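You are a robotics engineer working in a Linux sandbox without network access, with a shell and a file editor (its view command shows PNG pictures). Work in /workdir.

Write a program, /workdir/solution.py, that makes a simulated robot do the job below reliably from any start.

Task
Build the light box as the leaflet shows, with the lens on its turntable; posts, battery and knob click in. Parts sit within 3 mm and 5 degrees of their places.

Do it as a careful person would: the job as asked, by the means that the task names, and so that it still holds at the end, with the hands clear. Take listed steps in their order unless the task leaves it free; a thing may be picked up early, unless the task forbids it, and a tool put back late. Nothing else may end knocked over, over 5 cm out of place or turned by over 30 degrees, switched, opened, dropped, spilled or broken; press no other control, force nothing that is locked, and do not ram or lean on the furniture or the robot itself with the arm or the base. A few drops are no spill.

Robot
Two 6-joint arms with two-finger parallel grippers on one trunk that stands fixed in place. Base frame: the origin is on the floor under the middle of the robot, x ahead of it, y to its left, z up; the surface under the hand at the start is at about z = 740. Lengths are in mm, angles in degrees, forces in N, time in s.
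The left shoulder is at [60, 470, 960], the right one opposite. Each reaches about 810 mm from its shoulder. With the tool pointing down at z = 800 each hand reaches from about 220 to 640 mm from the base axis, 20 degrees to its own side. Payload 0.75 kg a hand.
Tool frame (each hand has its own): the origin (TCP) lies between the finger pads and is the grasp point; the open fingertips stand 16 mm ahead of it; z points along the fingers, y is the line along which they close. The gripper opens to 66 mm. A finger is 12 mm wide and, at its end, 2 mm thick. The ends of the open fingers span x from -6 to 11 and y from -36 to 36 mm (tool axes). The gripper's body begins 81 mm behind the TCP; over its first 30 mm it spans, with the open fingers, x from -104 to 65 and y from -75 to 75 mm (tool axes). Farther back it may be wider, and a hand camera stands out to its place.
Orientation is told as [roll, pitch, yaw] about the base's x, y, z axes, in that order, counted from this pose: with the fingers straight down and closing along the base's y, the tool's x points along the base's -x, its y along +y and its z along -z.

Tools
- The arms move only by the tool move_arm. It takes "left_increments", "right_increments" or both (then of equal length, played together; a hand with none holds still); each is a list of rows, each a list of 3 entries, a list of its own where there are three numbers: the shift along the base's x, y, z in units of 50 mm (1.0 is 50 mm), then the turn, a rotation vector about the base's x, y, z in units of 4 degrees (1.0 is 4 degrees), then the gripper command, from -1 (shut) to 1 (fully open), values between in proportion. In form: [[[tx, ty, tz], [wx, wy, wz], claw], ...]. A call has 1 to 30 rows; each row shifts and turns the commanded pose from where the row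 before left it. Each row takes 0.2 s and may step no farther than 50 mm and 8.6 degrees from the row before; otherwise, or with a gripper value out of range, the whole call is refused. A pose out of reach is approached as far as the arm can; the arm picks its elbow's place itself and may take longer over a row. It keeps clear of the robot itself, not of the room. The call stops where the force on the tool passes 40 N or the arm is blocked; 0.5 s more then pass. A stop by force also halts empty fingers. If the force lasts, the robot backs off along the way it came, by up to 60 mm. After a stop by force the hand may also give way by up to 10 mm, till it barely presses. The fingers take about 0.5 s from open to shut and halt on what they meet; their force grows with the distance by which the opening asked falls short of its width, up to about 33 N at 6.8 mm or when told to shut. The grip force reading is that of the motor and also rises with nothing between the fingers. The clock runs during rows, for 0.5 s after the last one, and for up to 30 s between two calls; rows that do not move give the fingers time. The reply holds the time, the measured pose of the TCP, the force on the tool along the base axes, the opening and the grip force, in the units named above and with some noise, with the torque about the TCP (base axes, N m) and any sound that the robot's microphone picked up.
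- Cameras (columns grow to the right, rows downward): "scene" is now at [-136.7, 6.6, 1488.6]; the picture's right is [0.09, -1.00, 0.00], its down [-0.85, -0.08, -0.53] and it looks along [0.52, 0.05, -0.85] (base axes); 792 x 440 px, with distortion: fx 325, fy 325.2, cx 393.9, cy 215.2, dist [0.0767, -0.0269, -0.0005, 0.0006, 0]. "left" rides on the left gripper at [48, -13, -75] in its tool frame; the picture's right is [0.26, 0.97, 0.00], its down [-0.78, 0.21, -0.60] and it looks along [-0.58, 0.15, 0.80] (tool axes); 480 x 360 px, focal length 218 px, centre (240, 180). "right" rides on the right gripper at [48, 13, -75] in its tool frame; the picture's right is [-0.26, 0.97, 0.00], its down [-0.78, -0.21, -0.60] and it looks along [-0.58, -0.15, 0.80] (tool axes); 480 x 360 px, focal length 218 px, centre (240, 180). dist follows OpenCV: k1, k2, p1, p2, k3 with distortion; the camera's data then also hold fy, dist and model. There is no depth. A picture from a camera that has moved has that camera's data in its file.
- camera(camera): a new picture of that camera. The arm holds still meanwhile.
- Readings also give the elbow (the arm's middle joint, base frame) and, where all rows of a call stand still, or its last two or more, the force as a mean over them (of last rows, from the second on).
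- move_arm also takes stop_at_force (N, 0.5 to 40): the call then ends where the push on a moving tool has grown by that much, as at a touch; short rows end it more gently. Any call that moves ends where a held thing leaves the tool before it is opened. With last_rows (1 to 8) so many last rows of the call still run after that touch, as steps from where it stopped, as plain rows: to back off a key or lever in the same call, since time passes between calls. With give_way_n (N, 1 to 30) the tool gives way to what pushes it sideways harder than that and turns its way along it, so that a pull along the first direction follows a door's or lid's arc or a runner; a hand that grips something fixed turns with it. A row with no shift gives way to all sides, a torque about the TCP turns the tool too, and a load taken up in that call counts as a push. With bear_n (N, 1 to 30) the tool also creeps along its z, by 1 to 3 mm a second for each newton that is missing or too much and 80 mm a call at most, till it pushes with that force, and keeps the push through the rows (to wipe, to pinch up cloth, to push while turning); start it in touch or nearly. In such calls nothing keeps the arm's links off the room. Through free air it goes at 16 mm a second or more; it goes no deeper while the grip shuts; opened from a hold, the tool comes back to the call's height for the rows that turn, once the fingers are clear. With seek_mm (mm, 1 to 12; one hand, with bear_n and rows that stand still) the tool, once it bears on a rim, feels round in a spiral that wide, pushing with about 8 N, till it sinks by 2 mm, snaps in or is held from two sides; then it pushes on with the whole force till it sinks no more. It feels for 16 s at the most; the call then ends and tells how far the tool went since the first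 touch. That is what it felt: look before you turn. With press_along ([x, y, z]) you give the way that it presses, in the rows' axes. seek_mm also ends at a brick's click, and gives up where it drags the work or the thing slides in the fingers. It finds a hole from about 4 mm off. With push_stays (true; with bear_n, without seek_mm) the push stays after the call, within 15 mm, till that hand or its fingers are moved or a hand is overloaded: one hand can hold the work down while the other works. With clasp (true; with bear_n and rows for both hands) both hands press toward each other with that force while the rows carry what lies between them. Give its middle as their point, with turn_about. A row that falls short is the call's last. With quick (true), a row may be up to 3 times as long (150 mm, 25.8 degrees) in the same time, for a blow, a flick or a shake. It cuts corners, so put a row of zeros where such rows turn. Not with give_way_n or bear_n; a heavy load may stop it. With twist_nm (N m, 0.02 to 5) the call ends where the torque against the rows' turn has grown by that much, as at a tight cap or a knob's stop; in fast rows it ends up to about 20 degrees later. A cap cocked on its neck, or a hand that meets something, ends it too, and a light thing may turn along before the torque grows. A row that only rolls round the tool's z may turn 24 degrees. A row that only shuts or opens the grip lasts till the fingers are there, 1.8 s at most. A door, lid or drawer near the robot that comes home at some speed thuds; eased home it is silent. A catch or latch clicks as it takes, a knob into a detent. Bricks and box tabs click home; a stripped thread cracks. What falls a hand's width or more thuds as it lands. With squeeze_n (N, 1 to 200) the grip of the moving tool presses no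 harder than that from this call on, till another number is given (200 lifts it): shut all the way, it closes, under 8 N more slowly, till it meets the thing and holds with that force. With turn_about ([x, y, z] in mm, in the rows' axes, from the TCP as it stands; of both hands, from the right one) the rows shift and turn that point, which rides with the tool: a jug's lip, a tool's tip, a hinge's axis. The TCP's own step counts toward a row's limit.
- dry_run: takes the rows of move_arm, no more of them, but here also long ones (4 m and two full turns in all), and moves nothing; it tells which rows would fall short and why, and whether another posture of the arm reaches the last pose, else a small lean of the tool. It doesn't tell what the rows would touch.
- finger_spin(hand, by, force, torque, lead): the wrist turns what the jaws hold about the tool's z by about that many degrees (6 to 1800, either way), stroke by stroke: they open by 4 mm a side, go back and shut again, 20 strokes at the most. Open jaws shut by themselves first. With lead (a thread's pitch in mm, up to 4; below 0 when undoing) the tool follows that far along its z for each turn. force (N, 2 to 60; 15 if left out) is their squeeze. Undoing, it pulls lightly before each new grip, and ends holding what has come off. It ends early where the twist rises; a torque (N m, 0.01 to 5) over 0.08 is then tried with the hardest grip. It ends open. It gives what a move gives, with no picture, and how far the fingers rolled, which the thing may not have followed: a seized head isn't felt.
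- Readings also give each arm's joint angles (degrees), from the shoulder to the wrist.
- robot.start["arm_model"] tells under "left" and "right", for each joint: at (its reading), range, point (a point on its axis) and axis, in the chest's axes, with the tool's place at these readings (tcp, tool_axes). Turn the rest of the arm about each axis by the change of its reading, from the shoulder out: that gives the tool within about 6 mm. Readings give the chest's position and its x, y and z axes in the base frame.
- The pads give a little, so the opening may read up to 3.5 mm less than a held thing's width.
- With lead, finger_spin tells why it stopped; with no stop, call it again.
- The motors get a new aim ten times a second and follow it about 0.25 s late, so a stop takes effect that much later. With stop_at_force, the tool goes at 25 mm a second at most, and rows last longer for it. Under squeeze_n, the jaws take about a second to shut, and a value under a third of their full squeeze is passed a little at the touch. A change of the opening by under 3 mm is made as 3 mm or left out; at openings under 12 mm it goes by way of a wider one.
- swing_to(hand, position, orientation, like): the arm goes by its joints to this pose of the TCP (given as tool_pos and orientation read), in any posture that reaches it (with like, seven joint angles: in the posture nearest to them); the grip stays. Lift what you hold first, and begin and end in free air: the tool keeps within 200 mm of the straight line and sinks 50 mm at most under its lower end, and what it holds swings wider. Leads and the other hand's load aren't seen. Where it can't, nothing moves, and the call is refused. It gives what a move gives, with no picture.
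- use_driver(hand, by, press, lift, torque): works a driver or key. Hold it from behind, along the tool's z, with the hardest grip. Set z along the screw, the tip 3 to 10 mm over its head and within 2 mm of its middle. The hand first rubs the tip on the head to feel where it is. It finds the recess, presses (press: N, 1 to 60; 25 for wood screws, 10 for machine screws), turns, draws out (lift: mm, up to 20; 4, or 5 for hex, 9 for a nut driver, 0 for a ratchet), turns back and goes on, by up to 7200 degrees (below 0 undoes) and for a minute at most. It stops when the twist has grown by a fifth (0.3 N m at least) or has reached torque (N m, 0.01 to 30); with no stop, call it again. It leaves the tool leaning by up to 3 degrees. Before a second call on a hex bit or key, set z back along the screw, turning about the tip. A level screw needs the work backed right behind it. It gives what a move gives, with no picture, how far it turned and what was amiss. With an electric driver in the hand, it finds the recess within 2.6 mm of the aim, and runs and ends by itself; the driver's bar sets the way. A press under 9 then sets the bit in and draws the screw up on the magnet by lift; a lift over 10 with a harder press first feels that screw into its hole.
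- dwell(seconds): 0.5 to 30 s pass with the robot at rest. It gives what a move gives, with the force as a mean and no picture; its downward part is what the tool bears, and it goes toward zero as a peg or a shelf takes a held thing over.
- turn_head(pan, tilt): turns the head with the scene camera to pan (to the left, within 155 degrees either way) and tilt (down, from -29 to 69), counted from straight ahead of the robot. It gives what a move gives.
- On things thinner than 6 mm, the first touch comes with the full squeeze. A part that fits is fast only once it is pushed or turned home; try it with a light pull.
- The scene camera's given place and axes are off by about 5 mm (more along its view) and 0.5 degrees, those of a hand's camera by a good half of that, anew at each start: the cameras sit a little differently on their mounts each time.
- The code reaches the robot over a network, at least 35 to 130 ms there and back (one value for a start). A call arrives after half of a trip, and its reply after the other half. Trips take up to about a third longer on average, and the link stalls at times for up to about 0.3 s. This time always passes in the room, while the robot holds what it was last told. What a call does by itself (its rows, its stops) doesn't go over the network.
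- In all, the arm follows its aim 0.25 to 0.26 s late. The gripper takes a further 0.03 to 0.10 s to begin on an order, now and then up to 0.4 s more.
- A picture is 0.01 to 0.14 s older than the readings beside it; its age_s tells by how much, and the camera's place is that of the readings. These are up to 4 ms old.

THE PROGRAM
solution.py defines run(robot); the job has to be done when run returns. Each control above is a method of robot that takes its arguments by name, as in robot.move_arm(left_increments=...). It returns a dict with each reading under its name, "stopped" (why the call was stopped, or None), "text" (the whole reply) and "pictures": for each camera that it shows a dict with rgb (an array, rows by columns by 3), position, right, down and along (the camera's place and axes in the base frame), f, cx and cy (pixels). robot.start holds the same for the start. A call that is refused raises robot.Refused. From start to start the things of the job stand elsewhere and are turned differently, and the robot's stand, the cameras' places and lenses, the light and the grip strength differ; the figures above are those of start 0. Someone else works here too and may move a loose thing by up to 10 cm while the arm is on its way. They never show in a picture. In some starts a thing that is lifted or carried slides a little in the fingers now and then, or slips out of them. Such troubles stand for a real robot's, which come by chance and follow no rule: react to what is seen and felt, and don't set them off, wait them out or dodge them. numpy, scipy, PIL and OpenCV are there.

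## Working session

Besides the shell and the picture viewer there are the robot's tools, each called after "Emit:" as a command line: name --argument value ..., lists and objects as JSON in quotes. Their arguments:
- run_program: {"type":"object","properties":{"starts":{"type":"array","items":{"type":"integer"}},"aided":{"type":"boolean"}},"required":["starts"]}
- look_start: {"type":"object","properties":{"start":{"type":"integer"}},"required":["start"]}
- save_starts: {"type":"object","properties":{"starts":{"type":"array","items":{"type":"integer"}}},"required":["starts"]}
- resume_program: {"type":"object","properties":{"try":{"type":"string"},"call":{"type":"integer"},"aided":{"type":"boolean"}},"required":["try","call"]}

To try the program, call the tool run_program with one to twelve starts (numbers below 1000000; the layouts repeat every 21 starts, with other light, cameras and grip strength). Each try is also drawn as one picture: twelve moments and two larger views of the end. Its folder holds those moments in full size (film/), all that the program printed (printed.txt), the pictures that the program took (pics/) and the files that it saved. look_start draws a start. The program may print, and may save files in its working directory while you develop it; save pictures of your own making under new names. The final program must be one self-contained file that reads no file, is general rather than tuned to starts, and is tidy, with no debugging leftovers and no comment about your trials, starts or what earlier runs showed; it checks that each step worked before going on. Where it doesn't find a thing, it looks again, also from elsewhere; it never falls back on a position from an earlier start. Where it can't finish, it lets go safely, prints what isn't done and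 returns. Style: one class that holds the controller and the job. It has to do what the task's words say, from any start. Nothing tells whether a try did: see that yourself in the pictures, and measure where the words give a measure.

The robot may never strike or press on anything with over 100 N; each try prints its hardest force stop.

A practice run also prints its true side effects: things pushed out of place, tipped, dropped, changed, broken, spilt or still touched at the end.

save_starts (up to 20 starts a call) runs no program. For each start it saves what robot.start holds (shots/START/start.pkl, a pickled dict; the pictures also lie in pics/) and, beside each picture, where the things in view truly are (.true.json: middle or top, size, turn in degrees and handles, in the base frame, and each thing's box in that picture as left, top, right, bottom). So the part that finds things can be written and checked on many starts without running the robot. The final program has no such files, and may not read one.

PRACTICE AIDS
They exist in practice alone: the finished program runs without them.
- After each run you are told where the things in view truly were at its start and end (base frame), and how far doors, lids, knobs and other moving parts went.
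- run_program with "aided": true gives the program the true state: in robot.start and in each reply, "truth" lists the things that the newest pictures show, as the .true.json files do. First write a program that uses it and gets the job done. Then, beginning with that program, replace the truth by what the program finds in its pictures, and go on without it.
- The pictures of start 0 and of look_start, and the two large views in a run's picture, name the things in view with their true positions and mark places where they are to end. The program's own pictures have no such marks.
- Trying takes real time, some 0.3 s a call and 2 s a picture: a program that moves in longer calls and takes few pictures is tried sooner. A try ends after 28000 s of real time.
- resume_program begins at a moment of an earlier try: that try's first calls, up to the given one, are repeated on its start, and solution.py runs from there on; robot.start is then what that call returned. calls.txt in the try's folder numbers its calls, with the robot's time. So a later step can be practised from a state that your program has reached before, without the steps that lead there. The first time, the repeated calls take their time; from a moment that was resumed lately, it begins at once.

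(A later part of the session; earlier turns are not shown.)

```bash
cd /workdir; wc -l src/*.py; cat build.sh
```

```text
   329 src/1_geometry.py
   182 src/2_kit.py
   131 src/3_pictures.py
   313 src/4_belief.py
   379 src/5_planning.py
   145 src/6_moving.py
   610 src/7_job.py
  2089 total
#!/bin/bash
# build.sh            -> final;  build.sh dev [stop_at] [state.pkl]
cd /workdir; cat src/*.py > solution.py
if [ "$1" = dev ]; then cat dev/devlog.py >> solution.py; echo "STOP_AT = ${2:-99}" >> solution.py
  if [ -n "$3" ]; then n=$(basename $3 .pkl); n=${n##*_}; echo "RESUME = (int('$n'), '$(base64 -w0 $3)')" >> solution.py; echo resume at call $n; fi
fi
[ -n "$EXTRA" ] && cat $EXTRA >> solution.py
python3 -c "import runpy; runpy.run_path('solution.py')" && wc -l solution.py
```

```bash
cd /workdir; cat src/1_*.py src/2_*.py
```

```text
"""Builds the light box in the leaflet's order.

Every thing is a model with edges and solids. A Kalman filter fits the edges to the pictures and so
finds the parts, their seat in the fingers and the arms' own errors. Grips, viewpoints and paths are
searched against the solids. Lengths are in mm, angles in degrees, forces in N.
"""
from types import SimpleNamespace as Record

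import cv2
import numpy as np
from scipy.ndimage import grey_erosion
from scipy.optimize import linprog, lsq_linear
from scipy.sparse.csgraph import dijkstra
from scipy.spatial.transform import Rotation

# ---------------------------------------------------------------- frames

X, Y, Z = np.eye(3)
RAD = np.pi / 180


def frame(position=(0, 0, 0), axes=np.eye(3)):
    position, axes = np.asarray(position, float), np.asarray(axes, float)
    T = np.zeros(np.broadcast_shapes(position.shape[:-1], axes.shape[:-2]) + (4, 4))
    T[..., :3, :3], T[..., :3, 3], T[..., 3, 3] = axes, position, 1
    return T


def shift(x=0, y=0, z=0):
    return frame(np.stack(np.broadcast_arrays(x, y, z), -1))


def spin(axis, angle):
    K = np.cross(np.eye(3), axis)
    angle = np.asarray(angle, float)[..., None, None] * RAD
    return frame(axes=np.eye(3) + np.sin(angle) * K + (1 - np.cos(angle)) * (K @ K))


def twist(step):
    """The frame that a shift and a rotation vector (six numbers) lead to."""
    step = np.asarray(step, float)
    return frame(step[..., :3], Rotation.from_rotvec(step[..., 3:] * RAD).as_matrix())


def untwist(T):
    return np.concatenate([T[..., :3, 3], Rotation.from_matrix(T[..., :3, :3]).as_rotvec() / RAD], -1)


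def inv(T):
    back = np.swapaxes(T[..., :3, :3], -1, -2)
    return frame(-(back @ T[..., :3, 3:])[..., 0], back)


def put(T, points):
    return np.asarray(points, float) @ np.swapaxes(T[..., :3, :3], -1, -2) + T[..., None, :3, 3]


def adjoint(T):
    """Carries a small step of the frame T into the frame in which T is given."""
    R = T[:3, :3]
    return np.block([[R, np.cross(np.eye(3), T[:3, 3]) @ R * RAD], [np.zeros((3, 3)), R]])


def norm(v):
    return np.linalg.norm(v, axis=-1)


def unit(v):
    v = np.asarray(v, float)
    return v / np.maximum(norm(v), 1e-9)[..., None]


def dot(a, b):
    return np.sum(a * b, -1)


def grid(*ranges):
    return np.stack(np.meshgrid(*ranges, indexing="ij"), -1).reshape(-1, len(ranges)).astype(float)


def each(A, B):
    """All products of a frame of A and a frame of B."""
    return (A.reshape(-1, 1, 4, 4) @ B.reshape(1, -1, 4, 4)).reshape(-1, 4, 4)


def pointing(azimuth, tilt, roll=0):
    """Tool axes with the fingers tilted from straight down toward an azimuth."""
    return spin(Z, azimuth) @ spin(Y, 180 - np.asarray(tilt, float)) @ spin(Z, roll)


# ---------------------------------------------------------------- the robot

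UPPER_ARM, FOREARM, HAND = np.hypot(60, 300), 300.0, 200.0
ELBOW_KINK = np.arctan2(60, 300) / RAD
LOWEST_JOINTS = np.array([-60, -90, 25, -168, 13, -168])
HIGHEST_JOINTS = np.array([150, 66, 160, 168, 116, 168])
JOINT_AXES = (Z, Y, Y, Z, Y, Z)
LEVERS = np.array([9, 9, 7, 3.5, 4, 2.5])  # mm that a degree of each joint moves the hand
STIFFNESS = np.array([8, 4.5, 6.5, 2, 2.2, 1])  # N m per degree
WIDEST = 66.0
PAD = np.array([3.5, 0, 9])  # middle between the pads, in the tool frame
TIP = np.array([4, 0, 16.5])
STAND_OFF = 45.0
HOVER = 17.0
PARKED = np.array([12.0, -21, 113, 0, 88, 12])


def links(side, q):
    """The frames of the six joints; the last one is the tool's."""
    waist = shift(60, -470 * side, 960) @ spin(Z, side * q[..., 0])
    shoulder = waist @ spin(Y, q[..., 1])
    elbow = shoulder @ shift(60, 0, 300) @ spin(Y, q[..., 2])
    roll = elbow @ shift(z=FOREARM) @ spin(Z, side * q[..., 3])
    wrist = roll @ spin(Y, q[..., 4])
    return waist, shoulder, elbow, roll, wrist, wrist @ spin(Z, side * q[..., 5]) @ shift(z=HAND)


def joints_for(side, T):
    """Joint angles for tool frames; out of reach they are those of the stretched arm."""
    wrist = T[..., :3, 3] - HAND * T[..., :3, 2] - [60, -470 * side, 960]
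    reach = np.clip(norm(wrist), 20, UPPER_ARM + FOREARM - 1e-3)
    azimuth = np.arctan2(wrist[..., 1], wrist[..., 0]) / RAD
    pitch = np.arctan2(norm(wrist[..., :2]), wrist[..., 2]) / RAD
    lift = np.arccos((UPPER_ARM**2 + reach**2 - FOREARM**2) / (2 * UPPER_ARM * reach)) / RAD
    bend = np.arccos((reach**2 - UPPER_ARM**2 - FOREARM**2) / (2 * UPPER_ARM * FOREARM)) / RAD
    M = spin(Y, lift - pitch - bend) @ spin(Z, -azimuth) @ T
    return np.stack([side * azimuth, pitch - lift - ELBOW_KINK, bend + ELBOW_KINK,
                     side * np.arctan2(M[..., 1, 2], M[..., 0, 2]) / RAD,
                     np.arccos(np.clip(M[..., 2, 2], -1, 1)) / RAD,
                     side * np.arctan2(M[..., 2, 1], -M[..., 2, 0]) / RAD], -1)


def joint_steps(side, q, into):
    """The step of the frame `into` that a degree of each joint makes, as columns."""
    back = inv(into)
    return np.stack([adjoint(back @ link)[:, 3:] @ axis * (side if axis is Z else 1)
                     for link, axis in zip(links(side, q), JOINT_AXES)], 1)


def outreach(q):
    """How far the wrist stands out from the shoulder, which has to bear it."""
    return (UPPER_ARM * np.sin((q[..., 1] + ELBOW_KINK) * RAD) + FOREARM * np.sin((q[..., 1] + q[..., 2]) * RAD))[..., None]


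def slack(q):
    """Half the band in which friction holds each joint."""
    return [0.14, 0, 0.47, 0.2, 0.26, 0.1] + outreach(q) * [0, 0.00195, 0, 0, 0, 0]


def sag(q):
    """How far the middle of that band lies from the joint's order."""
    return outreach(q) * [0, 0.0022, 0.0014, 0, 0, 0]


def strides(side, q):
    """The steps between postures, as shares of the most that one row may take."""
    tools = links(side, q)[-1]
    steps = untwist(inv(tools[:-1]) @ tools[1:])
    return np.maximum(norm(steps[:, :3]) / 50, norm(steps[:, 3:]) / 8.6)


def paced(side, path):
    """One posture for each row along a path of postures, slow near its corners."""
    rows = []
    for a, b in zip(path, path[1:]):
        q = np.linspace(a, b, 41)
        steps = strides(side, q)
        gone = np.cumsum(steps)
        speed = np.minimum(0.2 + 0.8 * np.minimum(gone, gone[-1] - gone), 0.72)
        times = np.maximum(steps / speed, np.abs(b - a).max() / 360)
        times = np.r_[0, np.cumsum(times + 1e-6)]
        shares = np.interp(np.linspace(0, times[-1], 1 + int(np.ceil(times[-1])))[1:], times, np.linspace(0, 1, 41))
        rows.append(a + shares[:, None] * (b - a))
    return np.vstack(rows)


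def camera_mount(side):
    axes = [[-0.2561 * side, -0.7759, -0.5767], [0.9666, -0.2055 * side, -0.1528 * side], [0, -0.5965, 0.8026]]
    return frame([48.3, 12.8 * side, -74.5], Rotation.from_matrix(axes).as_matrix())


def hand_balls(side):
    """Balls that fill the shut hand: x, y, z, radius, and the way that each goes as it opens."""
    balls = []
    for z in (15, 10.5, 4, -4, -14, -27, -43, -60):
        back = (16.5 - z) / 66
        radius = 1 + 12 * back
        balls += [(x, way * (6 * back + radius), z, radius, way)
                  for x in (-1 - 24 * back + radius, 9 + 13 * back - radius) for way in (-1, 1)]
    balls += [(x, way * (3 + 5 * back), 16.5 - 66 * back, 3, way) for way in (-1, 1)
              for back in (0.45, 0.6, 0.75, 0.9, 1.05) for x in (2 - 24 * back, 6 + 13 * back)]
    balls += [(17, 20 * way, -66, 17, way) for way in (-1, 1)]
    balls += [(x, y, -94, 16, 0) for x in (-20, 7) for y in range(-63, 64, 21)]
    balls += [(52, 13 * side, -84, 14, 0), (32, 6 * side, -95, 11, 0), (-55, 0, -115, 25, 0), (-85, 0, -108, 27, 0),
              (-98, 0, -126, 28, 0), (0, 0, -128, 27, 0), (0, 0, -165, 36, 0), (0, 0, -200, 40, 0)]
    return np.array(balls, float)


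# Corners of a finger, y counted outward from its pad: the tip, the two long edges, the root.
FINGER = np.array([(8.7, 0.36, 17.1), (-1, 0, 15.9), (-25.9, 6.8, -52.1), (20, 28.4, -42.7)])
FINGER_ROOT = np.array([(33, 8, -54), (33, 40, -54), (-35, 9, -78), (-20, 50, -78), (20, 5, -66)])


def finger_edges(gap):
    rows = []
    for way in (-1, 1):
        corners = (FINGER + [0, gap / 2, 0]) * [1, way, 1]
        inside = corners.mean(0) + [0, 10 * way, -10]
        for a, b, count, first, last in ((0, 1, 4, 0.2, 0.8), (1, 2, 14, 0.05, 0.9), (0, 3, 10, 0.04, 0.6)):
            along = unit(corners[b] - corners[a])
            for point in np.linspace(corners[a], corners[b], 101)[np.linspace(100 * first, 100 * last, count, dtype=int)]:
                rows.append(np.r_[point, along, along, unit(point - inside), DARKER])
    return np.array(rows)


# ---------------------------------------------------------------- shapes
# An edge row is a point, its tangent, the normals of the two faces that meet there, and a mark:
# the first face is brighter or darker than what lies beyond, either may be, or the edge shows only in outline,
# as on a curved surface, or only as a dark outline. A solid is a middle, half sizes, and whether it is round.

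BRIGHTER, DARKER, PLAIN, CURVED, SHADED = 1, -1, 0, 2, -2


def line(a, b, face, beyond, mark=PLAIN, step=5.0):
    a, b = np.array(a, float), np.array(b, float)
    count = max(3, round(norm(b - a) / step))
    points = a + (b - a) * (np.arange(count)[:, None] + 1) / (count + 1)
    return np.hstack([points, np.tile(np.r_[unit(b - a), face, beyond, mark], (count, 1))])


def rim(x0, x1, y0, y1, z, face=Z, mark=PLAIN, hole=False, step=5.0):
    corners = [(x0, y0, z), (x1, y0, z), (x1, y1, z), (x0, y1, z), (x0, y0, z)]
    return np.vstack([line(a, b, face, -out if hole else out, mark, step)
                      for a, b, out in zip(corners, corners[1:], (-Y, X, Y, -X))])


def box_edges(x, y, z0, z1, step=5.0):
    uprights = [line((a * x, b * y, z0), (a * x, b * y, z1), a * X, b * Y, step=step) for a in (-1, 1) for b in (-1, 1)]
    return np.vstack([rim(-x, x, -y, y, z1, step=step), rim(-x, x, -y, y, z0, -Z, step=step)] + uprights)


def circle(radius, z, face=Z, mark=PLAIN, hole=False, x=0, y=0):
    count = int(np.clip(2.5 * radius, 10, 48))
    turns = spin(Z, np.arange(count) * 360 / count)
    out, along = turns[:, :3, 0], turns[:, :3, 1]
    return np.hstack([out * radius + [x, y, z], along, np.tile(face, (count, 1)), -out if hole else out,
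                      np.full((count, 1), mark)])


def barrel(radius, z0, z1, x=0, y=0):
    rows = []
    for turn in spin(Z, np.arange(0, 360, 15)):
        out, along = turn[:3, 0], turn[:3, 1] * np.tan(7.5 * RAD)
        foot = out * radius + [x, y, 0]
        rows.append(line(foot + z0 * Z, foot + z1 * Z, unit(out + along), unit(out - along), CURVED, 3))
    return np.vstack(rows)


def moved(T, edges):
    turned = [edges[:, k:k + 3] @ T[:3, :3].T for k in (3, 6, 9)]
    return np.hstack([put(T, edges[:, :3])] + turned + [edges[:, 12:]])


def block(x0, x1, y0, y1, z0, z1):
    return (x0 + x1) / 2, (y0 + y1) / 2, (z0 + z1) / 2, (x1 - x0) / 2, (y1 - y0) / 2, (z1 - z0) / 2, 0


def drum(radius, z0, z1, x=0, y=0):
    return x, y, (z0 + z1) / 2, radius, radius, (z1 - z0) / 2, 1


def filling(solids):
    """Balls (x, y, z, radius) that roughly fill solids."""
    balls = []
    for solid in solids:
        half, least = solid[3:6], solid[3:6].min()
        ranges = [np.linspace(least - h, h - least, 1 + int(np.ceil((h - least) / 10))) for h in half]
        centres = grid(*ranges)
        if solid[6]:
            centres[:, :2] *= np.minimum(1, (half[0] - least) / np.maximum(norm(centres[:, :2]), 1e-6))[:, None]
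        balls.append(np.c_[centres + solid[:3], np.full(len(centres), 1.15 * least)])
    return np.vstack(balls)


def arrange(placed):
    """Packs (frame, solids) pairs for the distance and ray tests."""
    back = inv(np.concatenate([T @ frame(solids[:, :3]) for T, solids in placed])).astype(np.float32)
    sizes = np.vstack([solids for _, solids in placed]).astype(np.float32)
    return Record(axes=back[:, :3, :3].transpose(1, 2, 0), origin=back[:, :3, 3].T, half=sizes[:, 3:6].T,
                  round=sizes[:, 6] > 0)


def distance(points, room):
    """From each point to the nearest solid; negative inside."""
    flat = points.reshape(-1, 3).astype(np.float32)
    nearest = np.empty(len(flat))
    for at in range(0, len(flat), 2000):
        x, y, z = (np.abs(flat[at:at + 2000] @ axes + origin) for axes, origin in zip(room.axes, room.origin))
        x[:, room.round] = np.hypot(x[:, room.round], y[:, room.round])
        y[:, room.round] = 0
        x, y, z = x - room.half[0], y - room.half[1], z - room.half[2]
        inside = np.minimum(np.maximum(np.maximum(x, y), z).min(1), 0)
        outside = np.maximum(x, 0)**2 + np.maximum(y, 0)**2 + np.maximum(z, 0)**2
        nearest[at:at + 2000] = np.sqrt(outside.min(1)) + inside
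    return nearest.reshape(points.shape[:-1])


def hidden(eyes, points, room, balls):
    """Whether solids or balls stand between eyes and points."""
    eyes, points = np.broadcast_arrays(eyes, points)
    shape = points.shape[:-1]
    start, ray = points.reshape(-1, 3), (eyes - points).reshape(-1, 3)
    length, ray = norm(ray)[:, None], unit(ray)
    o = [start @ axes + origin for axes, origin in zip(room.axes, room.origin)]
    d = [ray @ axes + 1e-9 for axes in room.axes]
    half = room.half - 0.4
    enter = [(-np.sign(d[k]) * half[k] - o[k]) / d[k] for k in range(3)]
    leave = [(np.sign(d[k]) * half[k] - o[k]) / d[k] for k in range(3)]
    a, b = d[0]**2 + d[1]**2, o[0] * d[0] + o[1] * d[1]
    chord = np.sqrt(np.maximum(b * b - a * (o[0]**2 + o[1]**2 - half[0]**2), 0))
    first = np.maximum(np.where(room.round, (-b - chord) / a, np.maximum(enter[0], enter[1])), enter[2])
    last = np.minimum(np.where(room.round, (-b + chord) / a, np.minimum(leave[0], leave[1])), leave[2])
    behind = ((first < last) & (first > 0) & (first < length)).any(1)
    along = ray @ balls[:, :3].T - dot(ray, start)[:, None]
    apart = dot(balls[:, :3], balls[:, :3]) - 2 * start @ balls[:, :3].T + dot(start, start)[:, None] - along**2
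    behind |= ((along > 0) & (along < length) & (apart < balls[:, 3]**2)).any(1)
    return behind.reshape(shape)


# ---------------------------------------------------------------- the kit
# The deck's frame lies on its top at the centre pin, x toward the leaflet. The deck is loose on the work
# board, whose frame is where the deck's is at first. A part's frame lies at its foot, z up as it is built in.

DECK_HEIGHT, TABLE_TOP, BOARD_TOP = 768.0, -28.0, -20.0
WORK_AREA = grid(np.arange(-210, 270, 3), np.arange(-500, 460, 3))
SEARCH_PLACES = [(160, 220), (160, 80), (160, -120), (20, 150), (-120, -280), (-165, -100), (60, -300), (-150, 80), (20, 300)]
HANDY_DECK = 448.0  # here both arms reach all round the deck with bent elbows
LONGEST_DRAW = 70.0  # any farther, and the near posts would stand beyond the board's edge
LEFT_MOVED = 44.0  # how far from its first place the deck may stay
STICK_HEIGHT, STICK_LIFT = 21.0, 34.0  # of a pushing post's foot over the board, and between strokes
SPAN, POST_HEIGHT, RAIL_HEIGHT, TURNTABLE_TOP = 95.0, 140.0, 12.0, 26.0
SHAFT, POCKET = (-11.0, -134.0, 0.0), (37.0, -134.0, -11.0)
CORNERS = [(SPAN, -SPAN), (SPAN, SPAN), (-SPAN, -SPAN), (-SPAN, SPAN)]
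BOARD_SOLIDS = np.array([block(-160, 200, -400, 400, -60, BOARD_TOP), block(-121, -89, 144, 366, -40, -2),
                         block(-3, 13, 181, 339, -40, 5), block(107, 123, 181, 339, -40, 5)])
DECK_SOLIDS = np.array([block(-110, 110, -110, 110, -40, 0), block(-29, 74, -155, -100, -40, 0),
                        drum(3.5, -5, 13), drum(3, -5, 10, *SHAFT[:2])])
DECK_EDGES = np.vstack(
    [rim(-110, 110, -110, 110, 0, mark=BRIGHTER, step=6)]
    + [rim(x - 6.3, x + 6.3, y - 6.3, y + 6.3, 0, mark=BRIGHTER, hole=True) for x, y in CORNERS]
    + [line((-29, -155, 0), (74, -155, 0), Z, -Y), line((-29, -155, 0), (-29, -112, 0), Z, -X),
       line((74, -155, 0), (74, -112, 0), Z, X)])
LEAFLET = shift(222, 0, TABLE_TOP) @ spin(Y, 27), np.array([block(0, 60, -200, 300, 0, 330)])
SURROUNDINGS = np.array([block(-500, 1500, -1200, 1200, 500, 740), block(-500, 195, -700, 700, 500, 810)]
                        + [drum(r, 700, top, 60, y) for r, top in ((130, 830), (60, 980)) for y in (-470, 470)])


def pinches(points, closing, width, cost):
    """Grips at points of a part, closing along one of its axes and coming from all round that axis."""
    along = X if closing is Z else -Z
    turns = frame(axes=np.c_[np.cross(closing, along), closing, along]) @ spin(Z, [0, 180])
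    frames = each(frame(points), each(turns, spin(Y, np.arange(0, 360, 7.5)))) @ frame(-PAD)
    return frames, np.full(len(frames), float(width)), cost(put(frames, [PAD])[:, 0], frames[:, :3, 2])


def kind(name, solids, edges, grips, turns, tint=(0, 0, 0), **traits):
    """A sort of part. It fits in `turns` ways round its z, goes into its place over the last `entry` mm, if its `feet`
    are within `play`, bears a `shove` where it sticks, and lies about in one of its `rests`."""
    solids = np.array(solids, float)
    frames, widths, costs = (np.concatenate(column) for column in zip(*grips))
    balls = hand_balls(1)
    balls[:, 3] += np.where(balls[:, 4] == 0, 5, -0.5)
    points = put(frames, balls[:, :3] + (widths[:, None] / 2 * balls[:, 4])[..., None] * Y)
    keep = (distance(points, arrange([(frame(), solids)])) > balls[:, 3]).all(1)
    if turns > 1:
        keep &= frames[:, :3, 1].sum(1) > 0
    defaults = dict(colour=None, clicks=False, set_down=False, rise=25.0, rests=[frame()], feet=np.zeros((1, 3)),
                    play=2.0, shove=12, under=None, nearest=120, sights=circle(solids[0, 3] + 2, 2)[:, :3])
    return Record(name=name, solids=solids, edges=np.vstack(edges), balls=filling(solids), tint=unit(tint),
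                  grips=frames[keep], widths=widths[keep], costs=costs[keep], middle=solids[0, :3],
                  turns=spin(Z, np.arange(turns) * 360 / turns), **{**defaults, **traits})


def slant(direction):
    return np.arccos(np.clip(-direction[:, 2], -1, 1)) / RAD


def post_edges():
    side = [line((10, 10, 0), (10, 10, POST_HEIGHT), X, Y), line((6, 6, -14), (6, 6, 0), X, Y, SHADED, 3)]
    for way in (-1, 1):
        side += [line((10, 2.6 * way, 0), (10, 2.6 * way, POST_HEIGHT), X, -way * Y, BRIGHTER, 10),
                 line((10, 2.6 * way, 0), (10, 10 * way, 0), -Z, X),
                 line((10, 2.6 * way, POST_HEIGHT), (10, 10 * way, POST_HEIGHT), Z, X)]
    return [moved(turn, np.vstack(side)) for turn in spin(Z, [0, 90, 180, 270])]


def beam(name, half_length, half_width, height, pins, **traits):
    holes = [circle(4.25, height, mark=BRIGHTER, hole=True, x=x) for x in (-SPAN, SPAN)]
    return kind(name, [block(-half_length, half_length, -half_width, half_width, 0, height)]
                + [drum(3, height - 1, height + 11, x) for x in pins],
                [box_edges(half_length, half_width, 0, height)] + holes,
                [pinches(grid(np.arange(-84, 85, 12), [0], [10]), Y, 2 * half_width,
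                         lambda at, way: (at[:, 0] / 35)**2 + (slant(way) / 60)**2)], 2, entry=11.0,
                feet=grid([-SPAN, SPAN], [0], [0]), play=2.4, nearest=170, sights=grid([-95, -60, 0, 60, 95], [-13, 13], [-12, 6]), **traits)


def panel(name, **traits):
    points = np.vstack([grid(np.arange(-72, 73, 12), [0], [125]), grid([-77, 77], [0], [35, 65, 95])])
    return kind(name, [block(-89, 89, -1.5, 1.5, 0, 137)], [box_edges(89, 1.5, 0, 137, 6)],
                [pinches(points, Y, 3, lambda at, way: (at[:, 0] / 40)**2 + (slant(way) / 70)**2)], 2,
                entry=POST_HEIGHT, rise=150.0, nearest=170, sights=grid([-85, -45, 0, 45, 85], [-3, 3], [0, 30]),
                feet=grid([-87, 87], [0], [0]), play=1.3, shove=0, under=POST, **traits)


TURNTABLE = kind("turntable", [drum(29, 13.5, 24), drum(17.5, 0, 14)],
                 [circle(29, 24), circle(29, 13.5, -Z), barrel(29, 13.5, 24), circle(17.5, 0.3, -Z), barrel(17.5, 0, 13)],
                 [pinches([(0, 0, 19)], Y, 58, lambda at, way: (slant(way) / 40)**2)], 24, (-1, -1, -1),
                 colour="dark", entry=11.0, set_down=True)
LENS = kind("lens", [drum(23.7, 0, 45.3)],
            [circle(23.4, 45.3, mark=CURVED), circle(23.4, 44.3, mark=DARKER), circle(24.1, 38.3, mark=BRIGHTER),
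             barrel(23.5, 38.5, 43.5), barrel(24.25, 22, 34), barrel(23.6, 8, 19)],
            [pinches([(0, 0, 28), (0, 0, 36)], Y, 49, lambda at, way: (slant(way) / 40)**2)], 24, (-1, -1, -1),
            colour="red ring", under=TURNTABLE, entry=0.0, set_down=True)
KNOB = kind("knob", [drum(11, 0, 18)], [circle(11, 18), circle(11, 0, -Z), barrel(11, 0, 18)],
            [pinches([(0, 0, 12)], Y, 22, lambda at, way: (slant(way) / 40)**2)], 24, (1, -0.3, -0.7),
            colour="orange", entry=10.0, clicks=True, set_down=True)
BATTERY = kind("battery", [block(-28, 28, -13, 13, 0, 64)], [box_edges(27.1, 12.4, 0.9, 63.1, 4)],
               [pinches(grid([0], [0, -4], [18, 32, 46]), X, 56, lambda at, way: (at[:, 2] / 16 - 2)**2 - at[:, 1] / 4),
                pinches(grid([0], [0], [32, 50]), Y, 26, lambda at, way: (slant(way) / 60)**2),
                pinches(grid([-12, 0, 12], [-5], [32]), Z, 64, lambda at, way: 7 + np.abs(at[:, 0]) / 12)], 1, (-1, 0.6, -0.4),
               colour="green", entry=11.0, clicks=True, set_down=True, rise=35.0, rests=[spin(X, -90)])
POST = kind("post", [block(-10, 10, -10, 10, 0, POST_HEIGHT), block(-6, 6, -6, 6, -16, 1),
                     drum(3.1, POST_HEIGHT - 1, POST_HEIGHT + 11)], post_edges(),
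            [pinches(grid([0], [0], [45, 65, 85, 105, 120, 132]), Y, 20,
                     lambda at, way: ((at[:, 2] - 100) / 50)**2 + ((slant(way) - 50) / 35)**2)], 4,
            entry=16.0, clicks=True, rise=40.0, feet=grid([0], [0], [-16]), sights=grid([-11, 11], [-11, 11], [-20, 0, 30]))
# Held like this, a post hangs from the fingers as a stick with which to push things.
STICK_GRIPS = ((put(POST.grips, [PAD])[:, 0, 2] > 130) & (np.abs(slant(POST.grips[:, :3, 2]) - 52.5) < 3)
               & (POST.grips[:, 2, 0] < 0))
BACKDROP = panel("backdrop", tint=(-1, -0.2, 0.6))
DIFFUSER = panel("diffuser")
RAIL = beam("rail", 106, 9, RAIL_HEIGHT, (-50, 50), tint=(-1, -1, -1), colour="dark", under=POST)
BAR = beam("light bar", 107, 11, 13, (), tint=(0.6, 0.2, -1), colour="gold", under=RAIL)

# The leaflet's steps: a sort of part and its place on the deck.
STEPS = ([(TURNTABLE, shift(z=TURNTABLE_TOP - 24)), (LENS, shift(z=TURNTABLE_TOP)), (KNOB, frame(SHAFT)), (BATTERY, frame(POCKET))]
         + [(POST, shift(x, y)) for x, y in CORNERS]
         + [(BACKDROP, shift(SPAN) @ spin(Z, 90)), (DIFFUSER, shift(y=-SPAN)), (DIFFUSER, shift(y=SPAN))]
         + [(RAIL, shift(0, y, POST_HEIGHT)) for y in (SPAN, -SPAN)]
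         + [(BAR, shift(x, 0, POST_HEIGHT + RAIL_HEIGHT) @ spin(Z, 90)) for x in (50, -50)])
# Where the racks on the work board hold their parts.
RACKED = ([(POST, shift(-105, y, -2)) for y in (165, 225, 285, 345)] + [(BACKDROP, shift(60, 200, -17))]
          + [(DIFFUSER, shift(60, y, -17)) for y in (260, 320)])


def top_of(solids, points):
    """Height of some blocks, or else of the table, under points."""
    over = (np.abs(points[..., None, :2] - solids[:, :2]) <= solids[:, 3:5]).all(-1)
    return np.where(over, solids[:, 2] + solids[:, 5], TABLE_TOP).max(-1)


def skin(solids, step=3.0):
    """Points spread through solids, out to their surfaces."""
    points = []
    for solid in solids:
        inner = grid(*[np.linspace(-h, h, 2 + int(2 * h / step)) for h in solid[3:6]])
        if solid[6]:
            inner[:, :2] *= np.minimum(1, solid[3] / np.maximum(norm(inner[:, :2]), 1e-6))[:, None]
        points.append(inner + solid[:3])
    return np.vstack(points)


def contour(size, is_round, height):
    """Points round a block or a drum of some half sizes."""
    if is_round:
        return circle(size[0], height)[::2, :3]
    square = grid(*[np.linspace(-1, 1, 7)] * 2, [1])
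    return square[np.abs(square[:, :2]).max(1) == 1] * [size[0], size[1], height]


def pushed(half, rounding, rods, friction=0.5, gyration=32.0):
    """The poses that a block with rounded corners goes through as upright rods push it, each along its own
    row of points. Points are complex numbers in the block's first frame."""
    place, turn, poses = np.zeros(len(rods), complex), np.zeros(len(rods)), []
    for rod, way in zip(rods.T[1:], np.diff(rods).T):
        rod, way = np.exp(-1j * turn) * [rod - place, way]
        touch = np.clip(rod.real, -half[0], half[0]) + 1j * np.clip(rod.imag, -half[1], half[1])
        inward = np.exp(1j * np.angle(touch - rod))
        way, lever = way / inward, 1j * touch / inward
        force = way - lever * (lever.conj() * way).real / (gyration**2 + np.abs(lever)**2)
        force = 1 + 1j * np.clip(force.imag / np.maximum(force.real, 1e-3), -friction, friction)
        turning = (lever.conj() * force).real / gyration**2
        amount = np.maximum(rounding - np.abs(touch - rod), 0) / (1 + turning * lever.real)
        place, turn = place + amount * force * inward * np.exp(1j * turn), turn + amount * turning
        poses.append(shift(place.real, place.imag) @ spin(Z, turn / RAD))
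    return np.stack(poses, 1)


def settled(sort, T, ground):
    """The pose in which a part comes to rest from T, and whether it lies near a step in the ground."""
    points = put(T, skin(sort.solids))
    points = points[points[:, 2] < points[:, 2].min() + 1]
    middle = put(T, [sort.middle])[0]
    lever = points[:, :2] - middle[:2]
    rise, along_x, along_y = linprog([1, 0, 0], -np.c_[np.ones(len(points)), lever], points[:, 2] - ground(points),
                                     bounds=[(None, None), (-0.4, 0.4), (-0.4, 0.4)]).x
    about = frame(np.r_[middle[:2], points[:, 2].min()])
    uneven = np.ptp(ground(points[:, None] + grid([-4, 4], [-4, 4], [0]))) > 0
    return about @ twist([0, 0, rise, along_y / RAD, -along_x / RAD, 0]) @ inv(about) @ T, uneven
```

```bash
cd /workdir; cat src/6_*.py
```

```text
    # ------------------------------------------------------------ moving

    def send(self, arm, orders):
        """Plays joint orders as rows. Gives the reason for a stop, if any."""
        q = [arm.order]
        for order in orders:
            q += list(np.linspace(q[-1], order, 2 + int(strides(arm.side, np.array([q[-1], order]))[0] / 0.9))[1:])
        for at in range(0, len(q) - 1, 30):
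            some = np.array(q[at:at + 31])
            poses = links(arm.side, some - sag(some))[-1]
            shifts, turns = np.diff(poses[:, :3, 3], axis=0), untwist(poses[1:] @ inv(poses[:-1]))[:, 3:]
            rows = [[(by / 50).tolist(), (turn / 4).tolist(), arm.claw] for by, turn in zip(shifts, turns)]
            reply = self.robot.move_arm(**{arm.name + "_increments": rows})
            before, arm.order = arm.read, some[-1]
            self.take_readings(reply)
            self.wander(arm, norm((arm.read - before) * LEVERS))
            self.clicked |= any(word in str(reply.get("heard")) for word in ("snap", "click"))
            if reply["stopped"]:
                self.rest(arm)
                return reply["stopped"]
        return None

    def rest(self, arm):
        """Takes the posture that the arm has come to as the one that it was told."""
        arm.aim, arm.order = arm.read.copy(), arm.read.copy()

    def wander(self, arm, way):
        """The farther a hand goes, the less its present error tells about the next."""
        kept = np.exp(-(way / 250)**1.5)
        arm.tool.T = twist(kept * untwist(arm.tool.T))
        self.cov[arm.tool.at] *= kept
        self.cov[:, arm.tool.at] *= kept
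        self.doubt(arm.tool, np.sqrt(1 - kept**2) * np.array(DRIFT))

    def give(self, arm, q, force):
        """How far the joints yield while the fingers exert a force."""
        pad = frame(put(self.tool_at(arm, q), [PAD])[0])
        return force @ joint_steps(arm.side, q, pad)[:3] / RAD / 1000 / STIFFNESS

    def follow(self, arm, postures, trust=1.0, force=None):
        """Moves through postures, leading each joint by its slack. `trust` is the share of the miss at the end
        that is laid to the arm's own errors and not to chance or to a touch."""
        aims = np.vstack([arm.aim, paced(arm.side, np.vstack([arm.aim, postures - arm.offset]))])
        steps, lead, orders = np.diff(aims, axis=0), np.clip(arm.order - arm.aim, -slack(arm.aim), slack(arm.aim)), []
        for aim, step in zip(aims, np.vstack([steps[:1], steps])):
            lead = np.where(np.abs(step * LEVERS) > 0.08, np.sign(step) * slack(aim), lead)
            orders.append(aim + lead + (0 if force is None else self.give(arm, aim + arm.offset, force)))
        arm.aim = aims[-1]
        stopped = self.send(arm, np.array(orders + orders[-1:]))
        if stopped:
            raise RuntimeError(f"the {arm.name} arm was stopped: {stopped}")
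        miss = trust * (arm.read - arm.aim)
        arm.aim, arm.order = arm.aim + miss, arm.order + miss

    def aimed(self, arm):
        return self.tool_at(arm, arm.aim + arm.offset)

    def straight(self, arm, T):
        """Postures on the straight line from where the tool is aimed to T."""
        start = self.aimed(arm)
        step = untwist(inv(start) @ T)
        q = self.solve(arm, start @ twist(np.linspace(0, 1, 2 + int(norm(step) / 10))[1:, None] * step))
        if not np.isfinite(strain(q, 4)).all() or np.abs(q[-1] - arm.aim).max() > 90:
            raise RuntimeError(f"the {arm.name} arm can't go straight there")
        return q

    def slide(self, arm, T, trust=1.0):
        """Goes straight to T. Gives by how much the tool fell short, in the base frame."""
        self.follow(arm, self.straight(arm, T), trust)
        return T[:3, 3] - self.world(arm.tool)[:3, 3]

    def creep(self, arm, T, heading, points, trust):
        """Goes on toward T without turning shoulder or elbow back, which would make them jump.
        The wrist rather leans a little to keep points of the tool on their lines."""
        here, goal = arm.aim + arm.offset, self.straight(arm, T)[-1]
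        J = joint_steps(arm.side, goal, frame(put(T, points).mean(0)))
        onward = np.linalg.solve(J, np.r_[heading, 0, 0, 0]) * [0, 1, 1, 0, 0, 0]
        J = np.vstack([J[:3] - 0.7 * np.outer(heading, heading) @ J[:3], 1.5 * J[3:]])
        bounds = np.where(onward > 0, here, -np.inf), np.where(onward < 0, here, np.inf)
        self.follow(arm, lsq_linear(J, J @ goal, bounds, "bvls").x[None], trust)

    def settle(self, arm, T, heading, points, within):
        """Creeps up to T along a heading, again till points of the tool lie within a distance of their lines."""
        for _ in range(4):
            self.creep(arm, T, heading, points, 0.6)
            if norm(np.cross(put(self.world(arm.tool), points) - put(T, points), heading)).max() < within:
                return

    def bear_down(self, arm, T, force):
        """Pushes straight down, the tool being at T. Gives the reason for a stop, if any."""
        q = self.solve(arm, T)
        give = self.give(arm, q, -force * Z)
        stopped = self.send(arm, [q - arm.offset + give + np.clip(12 * give, -slack(q), slack(q))] * 3)
        arm.aim = arm.read
        return stopped

    def ease(self, arm):
        """Stops pushing and stays."""
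        self.send(arm, arm.read[None])
        self.rest(arm)

    def set_gap(self, arm, gap):
        claw = float(2 * gap / WIDEST - 1)
        if claw != arm.claw:
            arm.claw = claw
            self.send(arm, arm.order[None])

    def way_to(self, arm, goal, margins):
        """A route with the widest margin that can be had; the other arm makes way where it must."""
        other = self.other(arm)
        for margin in margins:
            path = self.route(arm, goal, margin)
            if path is None and other.load is None and not self.parked(other):
                aside = self.route(other, PARKED, margin)
                if aside is not None:
                    self.follow(other, aside[1:])
                    path = self.route(arm, goal, margin)
            if path is not None:
                break
        return path

    def travel(self, arm, goal):
        path = self.way_to(arm, goal, (22, 14, 8, 4))
        if path is None:
            raise RuntimeError(f"no free way for the {arm.name} arm")
        self.follow(arm, path[1:])

    def parked(self, arm):
        return np.abs(self.posture(arm) - PARKED).max() < 5

    def park(self, *arms):
        for arm in sorted(arms, key=lambda arm: -self.world(arm.tool)[2, 3]):
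            if not self.parked(arm):
                self.travel(arm, PARKED)

    def sweep(self, arm, tools):
        """The balls of an arm at tool frames that it is about to go to."""
        centres, radii = self.balls(arm, self.solve(arm, np.array(tools)), WIDEST)
        return np.c_[centres.reshape(-1, 3), np.tile(radii, len(tools))]

    def make_way(self, arm, tools):
        other = self.other(arm)
        if self.clearance(other, self.posture(other), other.gap, self.room(), None, self.sweep(arm, tools)) < 8:
            self.park(other)
```

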